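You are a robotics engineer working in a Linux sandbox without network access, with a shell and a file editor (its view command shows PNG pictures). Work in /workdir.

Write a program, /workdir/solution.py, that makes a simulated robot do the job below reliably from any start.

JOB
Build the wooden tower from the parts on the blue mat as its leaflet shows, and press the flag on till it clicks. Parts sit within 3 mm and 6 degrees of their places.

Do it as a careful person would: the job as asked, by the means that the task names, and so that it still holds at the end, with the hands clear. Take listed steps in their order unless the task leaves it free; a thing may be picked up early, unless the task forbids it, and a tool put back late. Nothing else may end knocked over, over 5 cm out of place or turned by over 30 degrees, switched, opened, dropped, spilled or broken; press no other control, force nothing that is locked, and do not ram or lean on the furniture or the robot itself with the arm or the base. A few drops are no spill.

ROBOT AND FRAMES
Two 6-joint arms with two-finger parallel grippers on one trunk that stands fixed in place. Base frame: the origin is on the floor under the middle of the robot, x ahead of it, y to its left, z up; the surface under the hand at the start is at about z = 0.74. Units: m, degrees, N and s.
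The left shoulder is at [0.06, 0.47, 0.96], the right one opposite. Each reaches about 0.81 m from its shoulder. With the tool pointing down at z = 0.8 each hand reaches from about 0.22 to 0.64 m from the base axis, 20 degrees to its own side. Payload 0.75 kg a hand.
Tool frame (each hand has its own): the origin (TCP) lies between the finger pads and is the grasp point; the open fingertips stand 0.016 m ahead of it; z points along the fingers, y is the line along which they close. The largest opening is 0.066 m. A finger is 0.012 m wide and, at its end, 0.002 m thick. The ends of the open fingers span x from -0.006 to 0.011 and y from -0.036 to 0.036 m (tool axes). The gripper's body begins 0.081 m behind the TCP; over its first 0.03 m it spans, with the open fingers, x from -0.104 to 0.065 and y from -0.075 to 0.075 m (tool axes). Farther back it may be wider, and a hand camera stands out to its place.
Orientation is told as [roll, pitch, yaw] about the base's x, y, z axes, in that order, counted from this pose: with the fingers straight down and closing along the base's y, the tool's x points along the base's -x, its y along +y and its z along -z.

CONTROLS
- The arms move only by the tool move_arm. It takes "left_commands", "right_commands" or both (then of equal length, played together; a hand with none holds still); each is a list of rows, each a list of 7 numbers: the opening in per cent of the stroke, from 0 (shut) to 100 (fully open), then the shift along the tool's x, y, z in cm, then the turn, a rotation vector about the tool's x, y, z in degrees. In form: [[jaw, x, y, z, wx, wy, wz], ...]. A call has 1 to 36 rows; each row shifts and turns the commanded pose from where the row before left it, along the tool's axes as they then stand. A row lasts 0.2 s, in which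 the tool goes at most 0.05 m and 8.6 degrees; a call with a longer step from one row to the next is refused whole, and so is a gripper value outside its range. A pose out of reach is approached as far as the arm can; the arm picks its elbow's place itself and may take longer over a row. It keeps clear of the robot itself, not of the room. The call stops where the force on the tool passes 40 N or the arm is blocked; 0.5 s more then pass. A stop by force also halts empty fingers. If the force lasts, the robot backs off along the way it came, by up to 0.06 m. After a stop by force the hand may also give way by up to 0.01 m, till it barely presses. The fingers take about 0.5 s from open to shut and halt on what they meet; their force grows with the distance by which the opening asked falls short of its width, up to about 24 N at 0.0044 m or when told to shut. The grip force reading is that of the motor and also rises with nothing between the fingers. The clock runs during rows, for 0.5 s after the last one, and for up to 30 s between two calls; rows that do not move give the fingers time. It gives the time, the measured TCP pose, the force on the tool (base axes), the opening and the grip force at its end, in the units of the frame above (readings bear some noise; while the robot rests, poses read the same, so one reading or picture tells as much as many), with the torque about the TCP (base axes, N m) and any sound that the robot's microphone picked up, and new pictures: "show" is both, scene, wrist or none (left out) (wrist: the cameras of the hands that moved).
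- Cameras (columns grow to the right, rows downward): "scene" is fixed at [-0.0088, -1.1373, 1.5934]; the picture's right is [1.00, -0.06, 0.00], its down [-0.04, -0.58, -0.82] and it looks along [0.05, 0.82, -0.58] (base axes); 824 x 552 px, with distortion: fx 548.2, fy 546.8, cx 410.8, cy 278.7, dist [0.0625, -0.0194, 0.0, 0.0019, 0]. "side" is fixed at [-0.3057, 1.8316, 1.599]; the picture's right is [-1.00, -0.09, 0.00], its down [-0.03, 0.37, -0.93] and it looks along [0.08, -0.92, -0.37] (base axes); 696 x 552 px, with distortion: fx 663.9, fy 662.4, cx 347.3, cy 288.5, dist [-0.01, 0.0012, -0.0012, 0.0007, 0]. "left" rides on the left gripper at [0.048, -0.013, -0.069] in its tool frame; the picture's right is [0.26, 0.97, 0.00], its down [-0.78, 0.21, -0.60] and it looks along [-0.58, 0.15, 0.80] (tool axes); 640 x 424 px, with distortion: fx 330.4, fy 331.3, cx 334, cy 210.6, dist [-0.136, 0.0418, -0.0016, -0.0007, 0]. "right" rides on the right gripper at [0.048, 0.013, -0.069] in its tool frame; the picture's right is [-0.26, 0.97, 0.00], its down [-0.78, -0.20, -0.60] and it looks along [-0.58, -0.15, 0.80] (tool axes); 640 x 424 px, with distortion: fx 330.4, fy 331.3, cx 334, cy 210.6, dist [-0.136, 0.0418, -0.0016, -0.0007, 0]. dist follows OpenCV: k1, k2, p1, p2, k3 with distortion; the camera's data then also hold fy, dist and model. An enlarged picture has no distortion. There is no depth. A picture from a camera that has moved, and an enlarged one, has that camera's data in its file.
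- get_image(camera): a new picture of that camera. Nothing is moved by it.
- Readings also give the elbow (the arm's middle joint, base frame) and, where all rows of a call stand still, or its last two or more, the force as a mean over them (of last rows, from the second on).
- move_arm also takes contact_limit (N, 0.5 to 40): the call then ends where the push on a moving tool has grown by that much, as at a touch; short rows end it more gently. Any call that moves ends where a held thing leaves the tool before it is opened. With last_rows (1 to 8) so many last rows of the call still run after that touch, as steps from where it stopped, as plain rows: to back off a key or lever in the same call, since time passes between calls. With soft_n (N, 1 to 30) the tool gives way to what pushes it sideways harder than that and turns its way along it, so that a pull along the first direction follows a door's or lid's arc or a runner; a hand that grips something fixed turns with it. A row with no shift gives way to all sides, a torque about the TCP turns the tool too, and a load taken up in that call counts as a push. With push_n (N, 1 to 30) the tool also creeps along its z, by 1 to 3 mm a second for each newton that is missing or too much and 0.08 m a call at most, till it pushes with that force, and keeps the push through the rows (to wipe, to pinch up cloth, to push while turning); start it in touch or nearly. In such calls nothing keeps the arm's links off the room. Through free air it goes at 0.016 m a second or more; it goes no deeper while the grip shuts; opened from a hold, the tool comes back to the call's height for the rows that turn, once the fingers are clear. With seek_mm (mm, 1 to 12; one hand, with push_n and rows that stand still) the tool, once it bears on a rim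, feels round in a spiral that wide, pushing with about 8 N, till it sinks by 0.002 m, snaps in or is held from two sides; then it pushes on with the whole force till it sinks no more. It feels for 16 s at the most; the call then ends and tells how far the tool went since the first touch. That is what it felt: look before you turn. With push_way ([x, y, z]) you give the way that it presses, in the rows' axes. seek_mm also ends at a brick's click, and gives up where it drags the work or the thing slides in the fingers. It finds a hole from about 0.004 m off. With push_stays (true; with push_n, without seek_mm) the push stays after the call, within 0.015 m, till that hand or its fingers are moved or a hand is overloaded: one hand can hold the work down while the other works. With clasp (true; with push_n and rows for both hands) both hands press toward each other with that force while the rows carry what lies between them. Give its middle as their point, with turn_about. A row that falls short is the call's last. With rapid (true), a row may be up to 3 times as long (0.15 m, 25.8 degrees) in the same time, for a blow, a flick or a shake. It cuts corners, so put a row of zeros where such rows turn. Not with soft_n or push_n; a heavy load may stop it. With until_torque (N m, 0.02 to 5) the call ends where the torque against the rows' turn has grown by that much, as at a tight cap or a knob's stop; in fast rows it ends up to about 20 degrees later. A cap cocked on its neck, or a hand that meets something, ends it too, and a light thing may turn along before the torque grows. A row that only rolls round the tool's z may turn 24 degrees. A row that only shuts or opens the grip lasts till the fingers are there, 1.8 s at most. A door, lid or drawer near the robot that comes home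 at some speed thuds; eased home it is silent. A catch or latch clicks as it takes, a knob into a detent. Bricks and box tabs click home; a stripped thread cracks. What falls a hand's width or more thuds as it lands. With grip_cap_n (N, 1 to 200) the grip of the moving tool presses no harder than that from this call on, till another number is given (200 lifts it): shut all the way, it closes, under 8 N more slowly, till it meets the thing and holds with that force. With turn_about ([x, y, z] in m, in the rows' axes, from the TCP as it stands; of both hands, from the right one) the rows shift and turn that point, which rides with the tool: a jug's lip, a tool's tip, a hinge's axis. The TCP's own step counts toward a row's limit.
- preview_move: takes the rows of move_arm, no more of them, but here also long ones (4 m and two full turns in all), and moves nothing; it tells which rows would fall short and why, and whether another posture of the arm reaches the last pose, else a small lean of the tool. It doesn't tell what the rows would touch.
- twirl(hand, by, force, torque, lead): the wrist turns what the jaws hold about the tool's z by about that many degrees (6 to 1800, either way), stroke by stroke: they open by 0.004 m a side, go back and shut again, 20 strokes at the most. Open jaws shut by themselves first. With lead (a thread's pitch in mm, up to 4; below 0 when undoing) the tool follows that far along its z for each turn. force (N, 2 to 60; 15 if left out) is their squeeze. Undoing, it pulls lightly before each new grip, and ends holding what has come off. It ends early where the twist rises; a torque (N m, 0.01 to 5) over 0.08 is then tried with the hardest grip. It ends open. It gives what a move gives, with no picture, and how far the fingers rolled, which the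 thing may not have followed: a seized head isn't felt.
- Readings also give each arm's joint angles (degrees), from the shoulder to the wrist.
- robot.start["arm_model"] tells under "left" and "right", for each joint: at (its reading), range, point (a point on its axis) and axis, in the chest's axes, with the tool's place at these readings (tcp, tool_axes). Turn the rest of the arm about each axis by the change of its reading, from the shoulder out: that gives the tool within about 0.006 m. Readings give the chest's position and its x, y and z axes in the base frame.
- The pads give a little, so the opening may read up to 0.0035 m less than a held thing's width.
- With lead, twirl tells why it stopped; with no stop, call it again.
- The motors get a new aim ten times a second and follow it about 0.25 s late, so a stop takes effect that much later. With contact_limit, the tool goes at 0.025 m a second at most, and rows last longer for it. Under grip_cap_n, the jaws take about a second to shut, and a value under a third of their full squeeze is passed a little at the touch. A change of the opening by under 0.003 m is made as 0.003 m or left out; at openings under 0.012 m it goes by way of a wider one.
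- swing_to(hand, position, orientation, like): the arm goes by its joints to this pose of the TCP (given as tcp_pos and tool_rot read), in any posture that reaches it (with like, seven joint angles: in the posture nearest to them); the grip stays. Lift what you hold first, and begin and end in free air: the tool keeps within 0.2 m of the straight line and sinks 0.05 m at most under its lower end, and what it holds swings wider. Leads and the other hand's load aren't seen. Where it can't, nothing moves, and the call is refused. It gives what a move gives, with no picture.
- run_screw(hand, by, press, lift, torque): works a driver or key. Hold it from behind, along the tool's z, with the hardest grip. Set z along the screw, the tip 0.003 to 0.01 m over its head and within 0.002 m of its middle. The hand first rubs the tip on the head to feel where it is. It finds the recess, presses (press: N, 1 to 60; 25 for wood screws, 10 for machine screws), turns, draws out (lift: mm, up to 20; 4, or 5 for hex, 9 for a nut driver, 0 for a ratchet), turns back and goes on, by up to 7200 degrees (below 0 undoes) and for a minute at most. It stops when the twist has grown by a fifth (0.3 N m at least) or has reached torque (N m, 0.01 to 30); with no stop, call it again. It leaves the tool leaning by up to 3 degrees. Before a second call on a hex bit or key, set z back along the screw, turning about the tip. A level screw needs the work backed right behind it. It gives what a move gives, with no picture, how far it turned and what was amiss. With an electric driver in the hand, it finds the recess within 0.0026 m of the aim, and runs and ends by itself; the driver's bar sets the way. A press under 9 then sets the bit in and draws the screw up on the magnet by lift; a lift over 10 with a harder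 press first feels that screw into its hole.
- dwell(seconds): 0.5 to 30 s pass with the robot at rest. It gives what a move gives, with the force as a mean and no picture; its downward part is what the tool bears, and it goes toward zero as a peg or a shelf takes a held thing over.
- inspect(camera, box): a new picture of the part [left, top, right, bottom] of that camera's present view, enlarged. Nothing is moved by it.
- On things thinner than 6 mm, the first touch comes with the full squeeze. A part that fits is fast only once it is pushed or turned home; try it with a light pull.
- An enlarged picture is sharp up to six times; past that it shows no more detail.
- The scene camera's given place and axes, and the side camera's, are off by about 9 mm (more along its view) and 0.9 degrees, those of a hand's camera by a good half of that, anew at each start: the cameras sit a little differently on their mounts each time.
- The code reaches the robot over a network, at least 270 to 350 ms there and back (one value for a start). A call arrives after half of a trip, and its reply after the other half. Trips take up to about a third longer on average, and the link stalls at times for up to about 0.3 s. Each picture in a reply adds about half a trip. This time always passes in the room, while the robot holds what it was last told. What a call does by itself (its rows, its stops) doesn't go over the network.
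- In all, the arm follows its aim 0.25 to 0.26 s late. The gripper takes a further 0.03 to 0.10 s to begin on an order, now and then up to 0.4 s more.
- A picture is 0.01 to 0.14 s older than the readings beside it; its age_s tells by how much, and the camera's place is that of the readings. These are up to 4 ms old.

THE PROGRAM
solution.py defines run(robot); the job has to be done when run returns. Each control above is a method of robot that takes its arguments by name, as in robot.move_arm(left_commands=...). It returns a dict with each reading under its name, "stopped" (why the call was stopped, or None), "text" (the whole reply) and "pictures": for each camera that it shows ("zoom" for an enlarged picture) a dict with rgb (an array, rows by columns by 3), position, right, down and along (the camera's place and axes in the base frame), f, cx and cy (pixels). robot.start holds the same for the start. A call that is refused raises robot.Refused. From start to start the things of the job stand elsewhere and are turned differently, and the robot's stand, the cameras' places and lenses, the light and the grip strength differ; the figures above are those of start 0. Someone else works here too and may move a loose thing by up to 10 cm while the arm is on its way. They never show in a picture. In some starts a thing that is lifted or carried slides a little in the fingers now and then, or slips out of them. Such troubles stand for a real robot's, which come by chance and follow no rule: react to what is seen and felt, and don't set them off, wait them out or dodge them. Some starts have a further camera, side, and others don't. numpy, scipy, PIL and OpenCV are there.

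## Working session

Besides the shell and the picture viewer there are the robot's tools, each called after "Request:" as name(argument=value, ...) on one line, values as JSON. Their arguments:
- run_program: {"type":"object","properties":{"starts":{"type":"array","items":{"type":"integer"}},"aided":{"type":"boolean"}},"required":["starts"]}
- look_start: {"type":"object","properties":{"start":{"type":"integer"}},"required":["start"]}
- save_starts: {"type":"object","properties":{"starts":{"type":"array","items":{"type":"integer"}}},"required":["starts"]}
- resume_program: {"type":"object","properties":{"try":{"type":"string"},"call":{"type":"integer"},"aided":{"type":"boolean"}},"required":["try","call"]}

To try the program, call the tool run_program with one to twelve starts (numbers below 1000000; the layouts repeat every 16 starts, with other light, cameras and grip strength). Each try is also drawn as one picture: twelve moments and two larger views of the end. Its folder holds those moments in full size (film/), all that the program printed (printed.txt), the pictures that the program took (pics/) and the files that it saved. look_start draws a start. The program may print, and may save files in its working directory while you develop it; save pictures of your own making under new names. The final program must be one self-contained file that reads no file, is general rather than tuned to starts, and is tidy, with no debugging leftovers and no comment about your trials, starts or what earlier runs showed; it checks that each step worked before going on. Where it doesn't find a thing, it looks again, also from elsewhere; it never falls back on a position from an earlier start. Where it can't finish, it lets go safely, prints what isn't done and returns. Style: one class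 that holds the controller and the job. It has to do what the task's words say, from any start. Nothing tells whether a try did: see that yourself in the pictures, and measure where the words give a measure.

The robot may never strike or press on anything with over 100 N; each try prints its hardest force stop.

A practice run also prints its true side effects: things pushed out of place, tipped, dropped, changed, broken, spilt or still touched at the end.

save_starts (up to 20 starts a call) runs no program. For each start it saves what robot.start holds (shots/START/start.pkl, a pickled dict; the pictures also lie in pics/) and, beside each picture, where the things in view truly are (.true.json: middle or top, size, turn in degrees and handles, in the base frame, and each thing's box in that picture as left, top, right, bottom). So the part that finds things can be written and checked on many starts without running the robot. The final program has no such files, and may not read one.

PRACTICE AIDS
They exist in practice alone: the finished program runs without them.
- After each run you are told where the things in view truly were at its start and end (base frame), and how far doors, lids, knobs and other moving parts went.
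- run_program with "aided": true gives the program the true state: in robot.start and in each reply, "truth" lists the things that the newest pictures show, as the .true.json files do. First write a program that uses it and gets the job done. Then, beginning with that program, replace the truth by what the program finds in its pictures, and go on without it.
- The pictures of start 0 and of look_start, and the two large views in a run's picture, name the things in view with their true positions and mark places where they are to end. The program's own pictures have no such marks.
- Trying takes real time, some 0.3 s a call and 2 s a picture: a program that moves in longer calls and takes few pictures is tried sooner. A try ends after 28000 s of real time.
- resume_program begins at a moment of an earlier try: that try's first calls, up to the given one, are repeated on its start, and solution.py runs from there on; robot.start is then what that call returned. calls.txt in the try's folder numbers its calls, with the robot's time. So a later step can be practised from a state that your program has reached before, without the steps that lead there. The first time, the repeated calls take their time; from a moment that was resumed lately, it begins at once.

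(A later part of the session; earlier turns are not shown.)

View /workdir/pics/m.png

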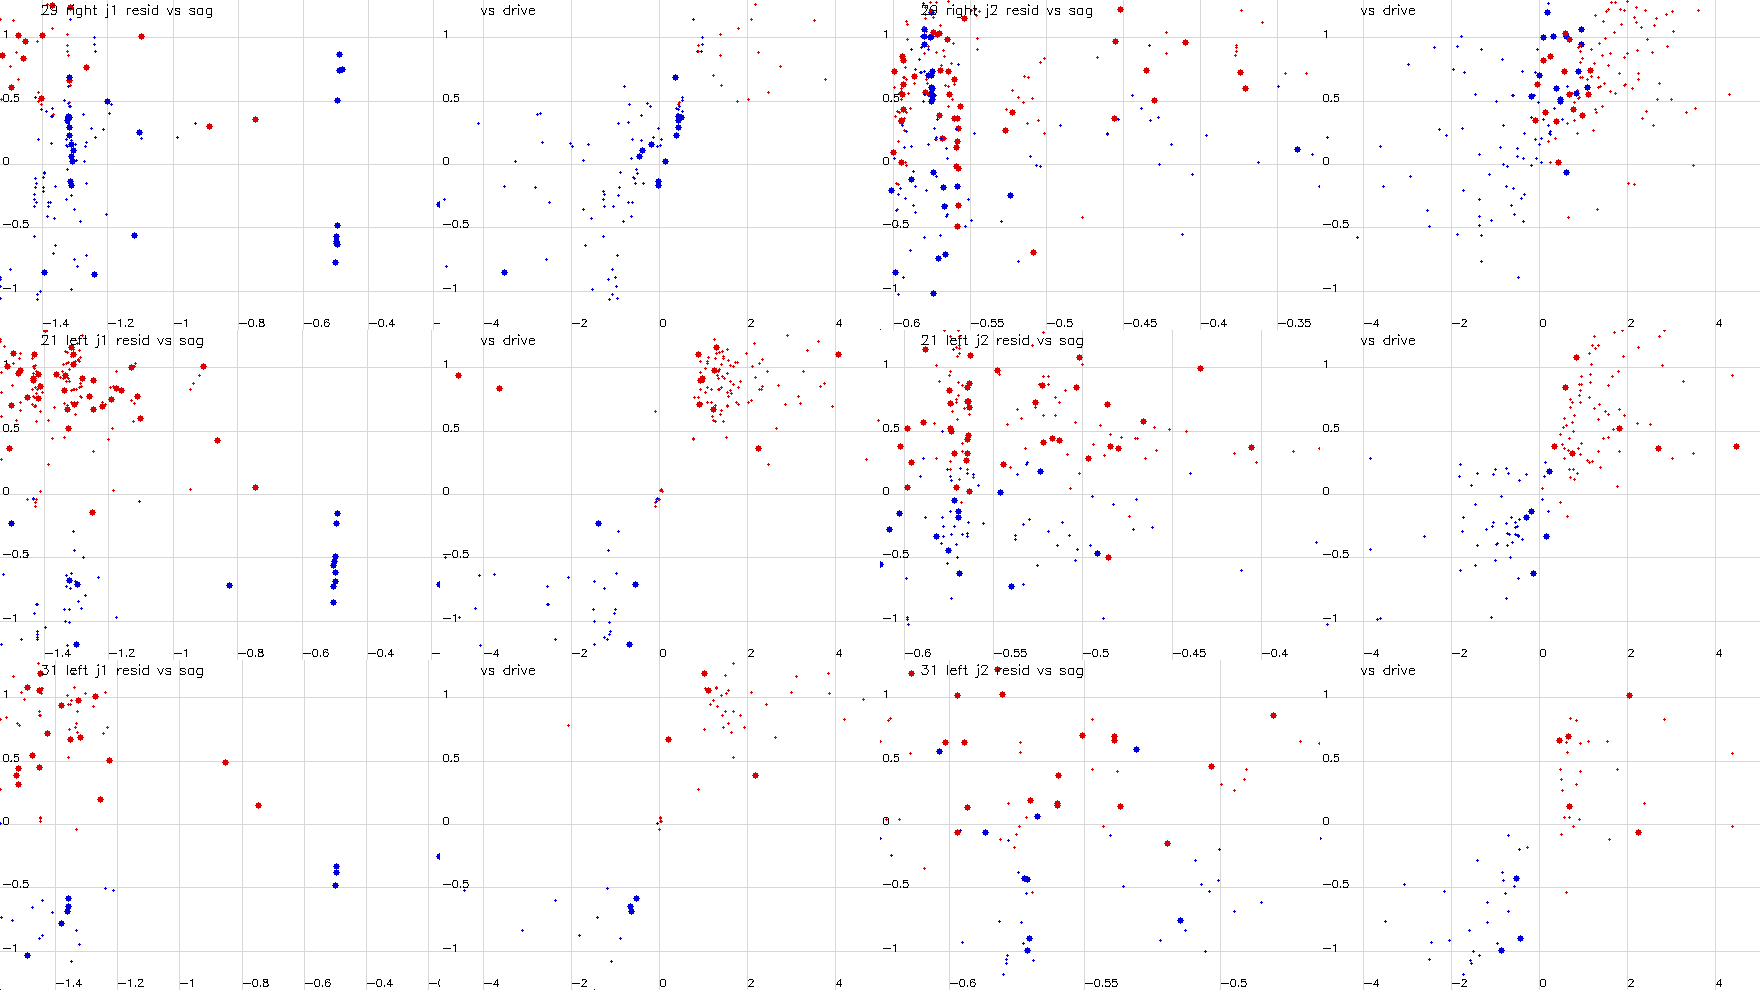

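```bash
cd /workdir; wc -l src/*.py; ls dev keep
```

```text
  131 src/a_base.py
  177 src/b_shapes.py
  244 src/c_vision.py
  163 src/d_plan.py
  173 src/e_ctrl.py
  108 src/f_look.py
  112 src/g_find.py
   96 src/h_plan.py
  260 src/i_job.py
   25 src/z_run.py
 1489 total
dev:
a8.py
a9.py
armdata.pkl
bundle.py
clear.py
ev.sh
f0.py
f1.py
f2.py
fr.py
g0.py
gr0.py
gr1.py
gr2.py
hook.py
init.pkl
k0.py
k1.py
k2.py
kin.py
lib.py
m0.py
m1.py
m2.py
mk.sh
mont.py
moved.py
obs.pkl
par.json
plot.py
refine.py
resume.py
show.py
smoke.py
stats.py
sub.py
t1.py
t10.py
t11.py
t12.py
t13.py
t14.py
t15.py
t16.py
t17.py
t18.py
t19.py
t2.py
t20.py
t21.py
t22.py
t23.py
t24.py
t25.py
t3.py
t4.py
t5.py
t6.py
t7.py
t8.py
t9.py
world.py
x_common.py
x_drag.py
x_drag2.py
x_stiff.py
x_survey.py
x_under.py

keep:
v1.py
```

```bash
cd /workdir; cat src/a_base.py src/b_shapes.py src/c_vision.py
```

```text
"""Builds the wooden tower on the blue mat, guided by the two hand cameras.

Lengths are in millimetres and angles in radians, except in the calls to the robot.
A pose is a 4 x 4 matrix. A part's own origin lies in the middle of its foot.
"""
import itertools
from types import SimpleNamespace as Record

import cv2
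import numpy as np
from scipy.optimize import least_squares
from scipy.spatial import ConvexHull
from scipy.spatial.transform import Rotation

DEG = np.pi / 180
X, Y, Z = np.eye(3)
HANDS = ("left", "right")

# ---------------------------------------------------------------- poses


def unit(v):
    return v / (np.linalg.norm(v, axis=-1, keepdims=True) + 1e-12)


def pose(position=(0, 0, 0), turn=(0, 0, 0)):
    """Poses from positions and rotation vectors."""
    position, turn = np.asarray(position, float), np.asarray(turn, float)
    out = np.zeros(np.broadcast_shapes(position.shape, turn.shape)[:-1] + (4, 4))
    turned = Rotation.from_rotvec(turn.reshape(-1, 3)).as_matrix()
    out[..., :3, :3] = turned.reshape(turn.shape + (3,))
    out[..., :3, 3] = position
    out[..., 3, 3] = 1
    return out


def spin(axis, angle):
    return pose(turn=np.multiply.outer(angle, axis))


def inv(t):
    return np.linalg.inv(t)


def apply(t, points):
    return points @ np.swapaxes(t[..., :3, :3], -1, -2) + t[..., None, :3, 3]


def rotvec(t):
    turned = t[..., :3, :3]
    return Rotation.from_matrix(turned.reshape(-1, 3, 3)).as_rotvec().reshape(turned.shape[:-1])


def offset(start, end, point=(0, 0, 0)):
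    """Shift of a body's point and the body's turn between two poses, in the outer axes."""
    return np.concatenate([((end - start) @ np.r_[point, 1])[..., :3], rotvec(end @ inv(start))], -1)


def nudge(t, step, point=(0, 0, 0)):
    """The pose that lies by the given offset from t."""
    step, centre = np.asarray(step, float), (t @ np.r_[point, 1])[..., :3]
    return pose(centre + step[..., :3], step[..., 3:]) @ pose(-centre) @ t


def heading(t):
    return np.arctan2(t[..., 1, 0] - t[..., 0, 1], t[..., 0, 0] + t[..., 1, 1])


def grid(*axes):
    return np.stack(np.meshgrid(*axes, indexing="ij"), -1).reshape(-1, len(axes)).astype(float)


# ---------------------------------------------------------------- arm geometry

SHOULDER = {"left": np.array([60, 470, 960.0]), "right": np.array([60, -470, 960.0])}
JOINT_SIGN = {"left": np.array([-1, 1, 1, -1, 1, -1]), "right": np.ones(6)}
UPPER_ARM, FOREARM, HAND_LENGTH = np.array([60, 0, 300.0]), 300.0, 200.0
FULL_OPENING = 66.1
JOINT_LOW = np.array([-120, -70, 27, -125, 14, -170]) * DEG
JOINT_HIGH = np.array([120, 70, 160, 125, 121, 170]) * DEG
POINTING_DOWN = spin(Y, np.pi)


def arm_poses(hand, q):
    """Poses of the elbow, the wrist and the tool at the joint angles q."""
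    q = np.moveaxis(q, -1, 0)
    elbow = pose(SHOULDER[hand]) @ spin(Z, q[0]) @ spin(Y, q[1]) @ pose(UPPER_ARM)
    wrist = elbow @ spin(Y, q[2] - np.pi / 2) @ pose(FOREARM * X) @ spin(X, q[3])
    return elbow, wrist, wrist @ spin(Y, q[4]) @ spin(X, q[5]) @ pose(HAND_LENGTH * X, np.pi / 2 * Y)


def forward(hand, q):
    return arm_poses(hand, q)[2]


def jacobian(hand, q):
    return offset(forward(hand, q), forward(hand, q + 1e-6 * np.eye(6))).T / 1e-6


def backward(hand, tool):
    """Joint angles for tool poses, with the elbow up; the arm stretches toward what is too far."""
    x, y, z = np.moveaxis(tool[..., :3, 3] - HAND_LENGTH * tool[..., :3, 2] - SHOULDER[hand], -1, 0)
    upper, crank = np.linalg.norm(UPPER_ARM), np.arctan2(UPPER_ARM[0], UPPER_ARM[2])
    bend = np.arccos(np.clip((x * x + y * y + z * z - upper ** 2 - FOREARM ** 2) / (2 * upper * FOREARM), -1, 1))
    waist, elbow = np.arctan2(y, x), bend + crank
    lift = np.arctan2(np.hypot(x, y), z) - np.arctan2(FOREARM * np.sin(bend), upper + FOREARM * np.cos(bend)) - crank
    m = spin(Y, np.pi / 2 - lift - elbow) @ spin(Z, -waist) @ tool @ spin(Y, -np.pi / 2)
    return np.stack([waist, lift, elbow, np.arctan2(m[..., 1, 0], -m[..., 2, 0]),
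                     np.arccos(np.clip(m[..., 0, 0], -1, 1)), np.arctan2(m[..., 0, 1], m[..., 0, 2])], -1)


def joint_room(q):
    """How far the joints are from the ends of their working ranges, and the hand's camera from the forearm."""
    folded = JOINT_HIGH[4] - q[..., 4] + 25 * DEG * np.cos(q[..., 5])
    return np.minimum(np.minimum(q - JOINT_LOW, JOINT_HIGH - q).min(-1), folded)


def read_tool(reading, hand):
    turn = Rotation.from_euler("xyz", reading[hand + "_tool_rot"], degrees=True).as_rotvec()
    return pose(np.array(reading[hand + "_tcp_pos"]) * 1000, turn) @ POINTING_DOWN


def read_joints(reading, hand):
    """The joint readings, refined by the tool's position, which is read more finely."""
    q = np.delete(reading[hand + "_joint angles"], 2) * DEG * JOINT_SIGN[hand]
    weight = np.array([10, 10, 10, 1200, 1200, 1200.0])
    slope = jacobian(hand, q) * weight[:, None]
    miss = offset(forward(hand, q), read_tool(reading, hand)) * weight
    return q + np.linalg.solve(slope.T @ slope + 1e6 * np.eye(6), slope.T @ miss)


# ---------------------------------------------------------------- shapes
#
# A piece is a pair of lists: convex solids, each given by its corners, and edges,
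# each given by its two ends, the normals of the faces on either side, and its kind.

CREASE, PRINTED, OUTLINE = range(3)


def square(width, z, x=0, y=0, depth=None):
    half = np.array([width, depth or width]) / 2
    return np.c_[np.array([[-1, -1], [1, -1], [1, 1], [-1, 1]]) * half + [x, y], np.full(4, z)]


def circle(diameter, z, sides=24):
    angle = np.arange(sides) * 2 * np.pi / sides
    return np.c_[diameter / 2 * np.cos(angle), diameter / 2 * np.sin(angle), np.full(sides, z)]


def loft(*rings, hole=False, stands=False, smooth=()):
    """The solid, or the hole, that a stack of rings spans."""
    solids, edges, faces = [], [], [np.tile(Z if stands or hole else -Z, (len(rings[0]), 1))]
    for low, high in zip(rings, rings[1:]):
        normal = unit(np.cross(np.roll(low + high, -1, 0) - low - high, high - low)) * (-1 if hole else 1)
        faces.append(normal)
        solids += [] if hole else [np.r_[low, high]]
        edges += zip(low, high, normal, np.roll(normal, 1, 0), itertools.repeat(OUTLINE if len(low) > 4 else CREASE))
    faces.append(np.tile(Z, (len(rings[0]), 1)))
    for k, ring in enumerate(rings):
        kind = OUTLINE if k in smooth else CREASE
        edges += zip(ring, np.roll(ring, -1, 0), faces[k], faces[k + 1], itertools.repeat(kind))
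    return solids, edges


def plate(width, bottom, top, holes=()):
    """A square plate with holes, each given as x, y, width and depth."""
    solids, edges = [], loft(square(width, bottom), square(width, top), stands=bottom > 0)[1]
    for x, y, w, d in holes:
        edges += loft(square(w, bottom, x, y, d), square(w, top, x, y, d), hole=True)[1]
    cuts = np.unique([-width / 2, width / 2] + [x + side * w / 2 for x, _, w, _ in holes for side in (-1, 1)])
    for x0, x1 in zip(cuts, cuts[1:]):
        gaps = [y + side * d / 2 for x, y, w, d in holes for side in (-1, 1) if abs(x0 + x1 - 2 * x) < w]
        ends = sorted(gaps + [-width / 2, width / 2])
        solids += [grid((x0, x1), span, (bottom, top)) for span in zip(ends[::2], ends[1::2])]
    return solids, edges


def corner_holes(distance, width):
    return [(x, y, width, width) for x, y in grid((-distance, distance), (-distance, distance))]


def peg(width, z, height, bevel, at=0):
    return loft(square(width, z, at, at), square(width, z + height - bevel, at, at),
                square(width - 2 * bevel, z + height, at, at), stands=True)


def socket(width):
    """The rim of a square hole in the underside."""
    rim = square(width, 0)
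    return [], [(a, b, -Z, -Z, CREASE) for a, b in zip(rim, np.roll(rim, 1, 0))]


def truss(foot, foot_height, top, height, rows, lean=0, bevel=0):
    """A leg or a shaft: an upright foot under a tapering body with a printed lattice."""
    low, high = square(foot, foot_height), square(top, height, lean, lean)
    sole = [square(foot - 2 * bevel, 0)] if bevel else []
    solids, edges = loft(*sole, square(foot, bevel), low, high)
    levels = np.linspace(0.011, 0.985, rows + 1)[:, None]
    for k in range(4):
        normal = unit(np.cross(low[k] - low[k - 1], high[k] - low[k]))
        a, b = (low[i] + levels * (high[i] - low[i]) for i in (k - 1, k))
        a, b = a + 0.052 * (b - a), b + 0.052 * (a - b)
        lines = [*zip(a[:-1], b[1:]), *zip(b[:-1], a[1:]), *zip(a[1:-1], b[1:-1])]
        edges += [(p, q, normal, normal, PRINTED) for p, q in lines]
    return solids, edges


def arch(outer, inner, spring, outer_rise, inner_rise, thickness):
    angle, side = np.linspace(0, np.pi, 11), thickness / 2 * Y
    curves = [np.r_[[r * X], np.c_[r * np.cos(angle), 0 * angle, spring + rise * np.sin(angle)], [-r * X]]
              for r, rise in ((outer, outer_rise), (inner, inner_rise))]
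    edges = [(curves[0][k] + s, curves[1][k] + s, -Z, unit(s), CREASE) for k in (0, -1) for s in (side, -side)]
    for curve, sign in zip(curves, (1, -1)):
        normal = np.r_[[-Z], sign * unit(np.cross(Y, np.diff(curve, axis=0))), [-Z]]
        for k, point in enumerate(curve):
            edges.append((point - side, point + side, normal[k], normal[k + 1], OUTLINE if point[2] else CREASE))
            edges += [(curve[k - 1] + s, point + s, normal[k], unit(s), CREASE) for s in (side, -side) if k]
    blocks = [np.r_[curves[0][k:k + 2], curves[1][k:k + 2]] for k in range(len(angle) + 1)]
    return [np.r_[block + side, block - side] for block in blocks], edges


def cloth(near, far, bottom, top):
    """The flag's three upright stripes."""
    lines = [([x, 0, bottom], [x, 0, top]) for x in np.linspace(near, far, 4)[1:]]
    lines += [([near, 0, z], [far, 0, z]) for z in (bottom, top)]
    return [grid((near, far), (-0.3, 0.3), (bottom, top))], [
        (p + 0.3 * n, q + 0.3 * n, n, n, CREASE) for p, q in lines for n in (Y, -Y)]


def finger(side):
    """One finger of the shut gripper, in the tool's axes. Only the edges near its tip are matched."""
    def section(z, x0, x1, y0, y1):
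        return square(x1 - x0, z, (x0 + x1) / 2, side * (y0 + y1) / 2, y1 - y0)

    tip, middle = section(15.8, -1.4, 8.4, 0, 1.74), section(-18.2, -13.6, 14.9, 3.6, 17.5)
    knee, root = section(-52, -28, 29, 5, 26), section(-72, -24, 22, 5, 26)
    solids, edges = loft(middle, tip)
    return solids + [np.r_[middle, knee], np.r_[knee, root]], edges[:4] + edges[8:]


def make_shape(*pieces, spacing=2.0, symmetry=4):
    """Samples the edges of the pieces and keeps the bounding planes of their solids."""
    solids = [solid for piece in pieces for solid in piece[0]]
    start, end, first, second, kind = map(np.array, zip(*(edge for piece in pieces for edge in piece[1])))
    counts = np.maximum(1, np.round(np.linalg.norm(end - start, axis=1) / spacing)).astype(int)
    edge = np.repeat(np.arange(len(counts)), counts)
    share = np.concatenate([(np.arange(count) + 0.5) / count for count in counts])[:, None]
    planes = [np.unique(ConvexHull(solid).equations.round(5), axis=0) for solid in solids]
    corners = np.concatenate(solids)
    centre = (corners.min(0) + corners.max(0)) / 2
    return Record(points=start[edge] + share * (end - start)[edge], along=unit(end - start)[edge],
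                  normals=np.array([first[edge], second[edge]]), kind=kind[edge], solids=solids,
                  planes=np.array([np.resize(p, (max(map(len, planes)), 4)) for p in planes]),
                  corners=corners, centre=centre, radius=np.linalg.norm(corners - centre, axis=1).max(),
                  alike=spin(Z, np.arange(symmetry) * 2 * np.pi / symmetry))


def resting_poses(shape):
    """The ways a shape can rest, upright first, each with its centre over the origin."""
    mass = np.average([s.mean(0) for s in shape.solids], 0, [ConvexHull(s).volume for s in shape.solids])
    faces, downs = ConvexHull(shape.corners).equations, [-Z]
    for face in faces[np.argsort(-faces @ np.r_[mass, 1])]:
        foot = mass - (face @ np.r_[mass, 1]) * face[:3]
        known = (shape.alike[:, :3, :3] @ face[:3] @ np.transpose(downs)).max() > 0.6
        if not known and (faces @ np.r_[foot, 1]).max() < 0.01:
            downs.append(face[:3])
    turns = [pose(turn=Rotation.align_vectors([-Z], [down])[0].as_rotvec()) for down in downs]
    return [pose(-np.r_[centre_of(shape, t)[:2], apply(t, shape.corners)[:, 2].min()]) @ t for t in turns]


def centre_of(shape, at):
    return (at @ np.r_[shape.centre, 1])[..., :3]


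def span_of(shape, at):
    """The radius of a body as seen from above."""
    return np.linalg.norm((apply(at, shape.corners) - centre_of(shape, at))[:, :2], axis=1).max()


BASE_SLOTS = [(60, 0, 12.8, 54.8), (-60, 0, 12.8, 54.8), (0, 60, 54.8, 12.8), (0, -60, 54.8, 12.8)]
DECK_WELL = [(0, 0, 26.15, 26.15)]
SHAPES = {
    "base": make_shape(loft(square(147, 0), square(149.9, 1.5), square(149.9, 8.2)),
                       plate(149.9, 8.2, 14.1, corner_holes(49, 32.8) + BASE_SLOTS), spacing=4),
    "large leg": make_shape(truss(32.05, 15.4, 22.3, 60, 3, 14.85, 1.2), peg(8.1, 60, 6.1, 1.85, 14.85), symmetry=1),
    "arch": make_shape(arch(26.95, 17.2, 16.1, 27, 19.3, 11.87), symmetry=2),
    "large deck": make_shape(plate(100.1, 0, 6.9, corner_holes(34.1, 9.4) + DECK_WELL),
                             plate(96.2, 6.9, 11.9, corner_holes(27.05, 20.85) + DECK_WELL), spacing=3),
    "small leg": make_shape(truss(19.9, 13.3, 14.1, 46.1, 3, 8.9, 1.2), peg(7.07, 46.1, 6.1, 1.8, 8.9), symmetry=1),
    "small deck": make_shape(plate(58.2, 0, 6.9, corner_holes(18.1, 8.4)), plate(54.2, 6.9, 11.8, [(0, 0, 35, 35)])),
    "wide shaft": make_shape(truss(34, 12.8, 26.17, 42, 2, 0, 1.2), peg(12.08, 42, 8.1, 1.4)),
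    "middle shaft": make_shape(truss(26.1, 9, 20.2, 38.1, 3), peg(9.1, 38.1, 8.1, 1.4), socket(12.8)),
    "narrow shaft": make_shape(truss(19.85, 9, 16.1, 34.2, 3), peg(7.07, 34.2, 8, 1.4), socket(10.2)),
    "cabin": make_shape(loft(square(25.85, 0), square(25.85, 11.9)), peg(7.1, 11.9, 7.2, 1.2), socket(8.2), spacing=1.5),
    "dome": make_shape(loft(circle(19.1, 0), circle(19.1, 9.9), circle(17.2, 13.8), circle(12.1, 17), smooth=(1, 2)),
                       loft(circle(5.1, 17, 12), circle(5.1, 21.9, 12), circle(3.3, 23, 12), stands=True),
                       socket(7.4), spacing=1.2),
    "flag": make_shape(loft(circle(14, 0), circle(14, 10.3), circle(2.1, 13.4), smooth=(2,)), cloth(1.2, 19.4, 23.4, 35.8),
                       loft(circle(2.05, 13.3, 12), circle(2.05, 36.4, 12), smooth=(0, 1)), spacing=1.2, symmetry=1),
}
RESTS = {name: resting_poses(shape) for name, shape in SHAPES.items()}
FINGERS = {side: make_shape(finger(side), spacing=1) for side in (-1, 1)}


def fingers_at(tool, opening):
    return [(FINGERS[side], tool @ pose(side * opening / 2 * Y)) for side in (-1, 1)]


# ---------------------------------------------------------------- matching shapes to pictures
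#
# A body is a pair of a shape and its pose. A spread holds the standard deviations
# of a pose: three of the shape's centre and three of its turn, in the base's axes.


def make_view(picture, camera, cover=()):
    """A picture without distortion, the camera's pose, and the bodies that hide things in it."""
    rgb, focal, middle = picture["rgb"], picture["f"], np.array([picture["cx"], picture["cy"]])
    if "dist" in picture:
        lens, ideal = (np.array([[focal, 0, middle[0]], [0, fy, middle[1]], [0, 0, 1]]) for fy in (picture["fy"], focal))
        maps = cv2.initUndistortRectifyMap(lens, np.array(picture["dist"]), None, ideal, rgb.shape[1::-1], cv2.CV_32FC1)
        rgb = cv2.remap(rgb, *maps, cv2.INTER_CUBIC)
    return Record(rgb=rgb.astype("f4"), focal=focal, middle=middle, size=np.array(rgb.shape[1::-1]),
                  camera=camera, eye=camera[:3, 3], cover=list(cover), filtered={})


def moved(view, by):
    """The same picture, with the camera and the cover moved by a pose."""
    camera = by @ view.camera
    return Record(**{**vars(view), "camera": camera, "eye": camera[:3, 3], "cover": [(s, by @ t) for s, t in view.cover]})


def project(view, points):
    """Pixels of points, and the points in the camera's axes."""
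    local = (points - view.eye) @ view.camera[:3, :3]
    return local[..., :2] / np.maximum(local[..., 2:], 1) * view.focal + view.middle, local


def in_picture(view, pixels, margin=4):
    return ((pixels > margin) & (pixels < view.size - 1 - margin)).all(-1)


def pixels_per_mm(view, point):
    return view.focal / max(project(view, point)[1][2], 20)


def silhouette(view, bodies):
    mask = np.zeros(view.rgb.shape[:2], np.uint8)
    for shape, at in bodies:
        for solid in shape.solids:
            pixels = project(view, apply(at, solid))[0].clip(-9000, 9000)
            cv2.fillConvexPoly(mask, cv2.convexHull(pixels.round().astype(np.int32)), 1)
    return mask


def hidden(points, eye, bodies):
    """Which of the points the bodies hide from the eye."""
    out = np.zeros(len(points), bool)
    for shape, at in bodies:
        back = inv(at)
        start = apply(back, points)
        ray = unit(apply(back, eye[None]) - start)
        near = np.flatnonzero(~out & (np.linalg.norm(np.cross(shape.centre - start, ray), axis=1) < shape.radius))
        normals = np.swapaxes(shape.planes[..., :3], 1, 2)
        height = (start[near] + 0.5 * ray[near]) @ normals + shape.planes[:, None, :, 3] + 0.02
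        rate = ray[near] @ normals + 1e-9
        reach = -height / rate
        out[near] = (np.where(rate < 0, reach, 0).max(2).clip(0) < np.where(rate > 0, reach, 1e4).min(2)).any(0)
    return out


def facing(shape, at, eye):
    """Indices of the edge points that would show if nothing stood before them."""
    first, second = (shape.normals * unit(apply(inv(at), eye[None]) - shape.points)).sum(2)
    return np.flatnonzero(np.select([shape.kind == PRINTED, shape.kind == OUTLINE],
                                    [first > 0.22, first * second < 0], np.maximum(first, second) > 0.02))


def edge_points(view, bodies, cover=None):
    """The edge points of the bodies in the picture; with a cover, only those that nothing hides."""
    points, along, kind = [], [], []
    for shape, at in bodies:
        index = facing(shape, at, view.eye)
        points.append(apply(at, shape.points[index]))
        along.append(shape.along[index] @ at[:3, :3].T)
        kind.append(shape.kind[index])
    points, along, kind = map(np.concatenate, (points, along, kind))
    if cover is not None:
        keep = in_picture(view, project(view, points)[0])
        keep[keep] = ~hidden(points[keep], view.eye, bodies + cover)
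        points, along, kind = points[keep], along[keep], kind[keep]
    pixels, local = project(view, points)
    run = (project(view, points + 0.01 * along)[0] - pixels) / 0.01
    normal, scale = unit(run[:, ::-1] * [1, -1]), view.focal / np.maximum(local[:, 2:], 1)
    slope = (np.c_[normal, -(normal * (pixels - view.middle)).sum(1) / view.focal] * scale) @ view.camera[:3, :3].T
    return Record(points=points, pixels=pixels, normal=normal, slope=slope, printed=kind == PRINTED,
                  weight=np.minimum(1, np.linalg.norm(run, axis=1) / scale[:, 0]))


def derivatives(view, blur):
    """The colours' two slopes and the brightness's three curvatures, relative to the light nearby."""
    if blur not in view.filtered:
        smooth = cv2.GaussianBlur(view.rgb, (0, 0), blur)
        light = cv2.blur(smooth, (int(4 * blur) * 2 + 1,) * 2) + 25
        grey = smooth[..., :2].mean(2)
        bends = np.dstack([cv2.Sobel(grey, -1, *order, scale=blur ** 2 / 4) for order in ((2, 0), (1, 1), (0, 2))])
        view.filtered[blur] = [cv2.Sobel(smooth, -1, *order, scale=blur / 8) / light for order in ((1, 0), (0, 1))]
        view.filtered[blur].append(bends / light[..., :2].mean(2, keepdims=True))
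    return view.filtered[blur]


def edge_offers(view, edges, reach):
    """For each edge point, the offsets and strengths of the best like-running edges of the picture near it."""
    blur = 1.2 if reach < 12 else 2.4
    steps = np.arange(-int(2 * reach / blur) - 1, int(2 * reach / blur) + 2) * blur / 2
    normal = edges.normal[:, None, None]
    taps = (edges.pixels[:, None, None] + steps[:, None, None] * normal
            + np.array([[-2], [0], [2]]) * blur * normal[..., ::-1] * [1, -1])
    gx, gy, bend = (cv2.remap(layer, taps.astype("f4").reshape(len(taps), -1, 2), None, cv2.INTER_LINEAR)
                    .reshape(len(taps), -1, 3, 3).mean(2) for layer in derivatives(view, blur))
    a, b = edges.normal.T[..., None]
    xx, xy, yy = np.moveaxis(bend, 2, 0)
    printed = edges.printed[:, None]
    across = np.where(printed, xx * a * a + 2 * xy * a * b + yy * b * b,
                      np.linalg.norm(gx * a[..., None] + gy * b[..., None], axis=2))
    astray = np.where(printed, abs(xx * b * b - 2 * xy * a * b + yy * a * a) + abs((yy - xx) * a * b + xy * (a * a - b * b)),
                      np.linalg.norm(gy * a[..., None] - gx * b[..., None], axis=2))
    before, here, after = across[:, :-2], across[:, 1:-1], across[:, 2:]
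    peak = (here > before) & (here >= after)
    offsets = steps[1:-1] + peak * blur / 4 * (before - after) / np.minimum(before + after - 2 * here, -1e-9)
    strength = np.maximum(across - 1.5 * astray, 0)[:, 1:-1] * peak
    strength = strength ** 2 / (strength ** 2 + 0.02 ** 2) * np.sqrt(strength / (strength.max(1, keepdims=True) + 1e-9))
    best = np.argsort(-strength, 1)[:, :4]
    return np.take_along_axis(offsets, best, 1), np.take_along_axis(strength, best, 1)


def agree(offsets, strength, expected, width):
    """The offset that each edge point most likely has, and the belief that it has been found at all."""
    belief = strength * np.exp(-0.5 * ((offsets - expected[:, None]) / width) ** 2)
    total = belief.sum(1)
    return (belief * offsets).sum(1) / (total + 1e-9), total / (total + 0.15)


def fit(view, shape, guess, spread, widths=(3, 2, 1.4, 1, 1), start=None, cover=(), attached=()):
    """Lays a shape's edges, and those of the bodies attached to it, onto the picture's.

    The result holds the pose, the share of the visible edges that were found (score),
    the share of its edges that are visible (seen) and the weight of the evidence (information).
    """
    at, prior = guess if start is None else start, np.diag(np.asarray(spread, float) ** -2)
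    for width in widths:
        bodies = [(shape, at)] + [(s, at @ t) for s, t in attached]
        edges = edge_points(view, bodies, view.cover + list(cover))
        if len(edges.points) < 8:
            return Record(pose=at, score=0.0, seen=0, information=0 * prior)
        offers = edge_offers(view, edges, 3 * width)
        slope = np.c_[edges.slope, np.cross(edges.points - centre_of(shape, at), edges.slope)]
        pull, step = prior @ offset(at, guess, shape.centre), np.zeros(6)
        for _ in range(5):
            offsets, belief = agree(*offers, slope @ step, width)
            weighted = slope.T * belief * edges.weight * 0.4 / width ** 2
            step = np.linalg.solve(weighted @ slope + prior, weighted @ offsets + pull)
        at = nudge(at, step, shape.centre)
    score = np.average(agree(*offers, slope @ step, 1.0)[1], weights=edges.weight)
    return Record(pose=at, score=score, seen=len(slope) / len(edge_points(view, bodies).points), information=weighted @ slope)


def edge_likeness(view, slack):
    """For eight directions, how much each pixel looks like lying within slack of such an edge."""
    if ("likeness", slack) not in view.filtered:
        gx, gy, _ = derivatives(view, 1.2)
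        covered = cv2.dilate(silhouette(view, view.cover), np.ones((9, 9))) > 0
        layers = []
        for a, b in zip(np.cos(np.arange(8) * np.pi / 8).tolist(), np.sin(np.arange(8) * np.pi / 8).tolist()):
            edge = (np.linalg.norm(gx * a + gy * b, axis=2) - 2 * np.linalg.norm(gy * a - gx * b, axis=2)).clip(0) ** 2
            edge = cv2.dilate(edge / (edge + 0.03 ** 2), cv2.getStructuringElement(cv2.MORPH_ELLIPSE, (slack | 1,) * 2))
            layers.append(np.where(covered, 0.2, cv2.GaussianBlur(edge, (0, 0), slack / 2.5)))
        view.filtered["likeness", slack] = np.pad(layers, ((0, 0), (1, 1), (1, 1)), constant_values=0.2)
    return view.filtered["likeness", slack]


def rate(view, bodies, shifts, slack, cover=None):
    """A quick score of the bodies for each of many small shifts."""
    edges = edge_points(view, bodies, cover)
    if not len(edges.points):
        return np.zeros(len(shifts))
    some = np.linspace(0, len(edges.points) - 1, min(90, len(edges.points))).astype(int)
    layers = edge_likeness(view, slack)
    layer = np.round(np.arctan2(*edges.normal[some].T[::-1]) * 8 / np.pi).astype(int) % 8
    x, y, z = (project(view, edges.points[some])[1].T[:, None].astype("f4")
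               + (shifts @ view.camera[:3, :3]).T[..., None].astype("f4"))
    column, row = ((v / z * float(view.focal) + float(mid + 1.5)).astype(np.int32).clip(0, size + 1)
                   for v, mid, size in zip((x, y), view.middle, view.size))
    return layers[layer, row, column].mean(1)


def search(view, shape, guess, spread, cover=(), attached=(), tries=3):
    """Like fit, for a guess that may be too far off for the nearest edges to be the right ones."""
    scale = pixels_per_mm(view, centre_of(shape, guess))
    pitch = np.clip(max(spread[:3]) / 3, 3 / scale, 10 / scale)

    def around(deviations, step):
        steps = grid(*(np.arange(-n, n + 1) for n in (2.5 * np.array(deviations) / step).astype(int))) * step
        steps = steps[np.linalg.norm(steps / deviations, axis=1) < 2.8]
        return steps, 0.005 * ((steps / deviations) ** 2).sum(1)

    (shifts, shift_cost), found = around(spread[:3], pitch), []
    for turn, turn_cost in zip(*around(spread[3:], max(2 * pitch / shape.radius, max(spread[3:]) / 4))):
        at = nudge(guess, np.r_[0, 0, 0, turn], shape.centre)
        scores = rate(view, [(shape, at)] + [(s, at @ t) for s, t in attached], shifts,
                      int(np.ceil(pitch * scale / 2) * 2 - 1), list(cover) or None) - shift_cost - turn_cost
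        found += [(scores[k], pose(shifts[k]) @ at) for k in np.argsort(-scores)[:tries]]
    starts = [guess] + [at for _, at in sorted(found, key=lambda entry: -entry[0])[:tries]]
    widths = np.geomspace(max(2.0, 0.5 * pitch * scale), 1, 5)
    return max((fit(view, shape, guess, spread, widths, at, cover, attached) for at in starts), key=lambda f: f.score)


def wooden(view, shape, at):
    """Whether a fair share of a body has the colour of wood, or of brass."""
    red, green, blue = view.rgb[silhouette(view, [(shape, at)]) > 0].T
    return np.mean((red > 1.08 * green) & (green > 1.08 * blue)) > 0.25


def overlap(one, other):
    """Whether two parts are too near to each other for both to be there."""
    gap = centre_of(one.shape, one.pose) - centre_of(other.shape, other.pose)
    return np.linalg.norm(gap[:2]) < 0.6 * (span_of(one.shape, one.pose) + span_of(other.shape, other.pose))


def candidates(view, shape, rests, middle, reach, level, count):
    """The likeliest poses of a shape that rests within reach of the middle; level gives the height below it."""
    scale = pixels_per_mm(view, middle)
    pitch = max(3.6 / scale, shape.radius / 20, 1.5)
    spots = grid(*[np.arange(-reach, reach, pitch)] * 2, [0]) + middle
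    spots[:, 2] = level(spots)
    spots = spots[in_picture(view, project(view, spots + shape.centre[2] * Z)[0], 12)]
    span = span_of(shape, np.eye(4))
    turns = [spin(Z, yaw) @ rest for rest in rests for yaw in (
        np.arange(0, 2 * np.pi / len(shape.alike), 2 * pitch / span) if rest[2, 2] > 0.99 else
        np.arange(0, 2 * np.pi, 2 * pitch / shape.radius))]
    tiles = np.round((spots - middle) / 150) @ [100, 1, 0]
    best, which, found = np.zeros(len(spots)), np.zeros(len(spots), int), []
    for inside in (tiles == tile for tile in np.unique(tiles)):
        centre = spots[inside].mean(0)
        scores = [rate(view, [(shape, pose(centre) @ turn)], spots[inside] - centre, int(pitch * scale) | 1) for turn in turns]
        best[inside], which[inside] = np.max(scores, 0), np.argmax(scores, 0)
    while len(found) < count and best.any():
        k = best.argmax()
        found.append(pose(spots[k]) @ turns[which[k]])
        best[np.linalg.norm(spots - spots[k], axis=1) < 0.5 * span] = 0
    return found
```

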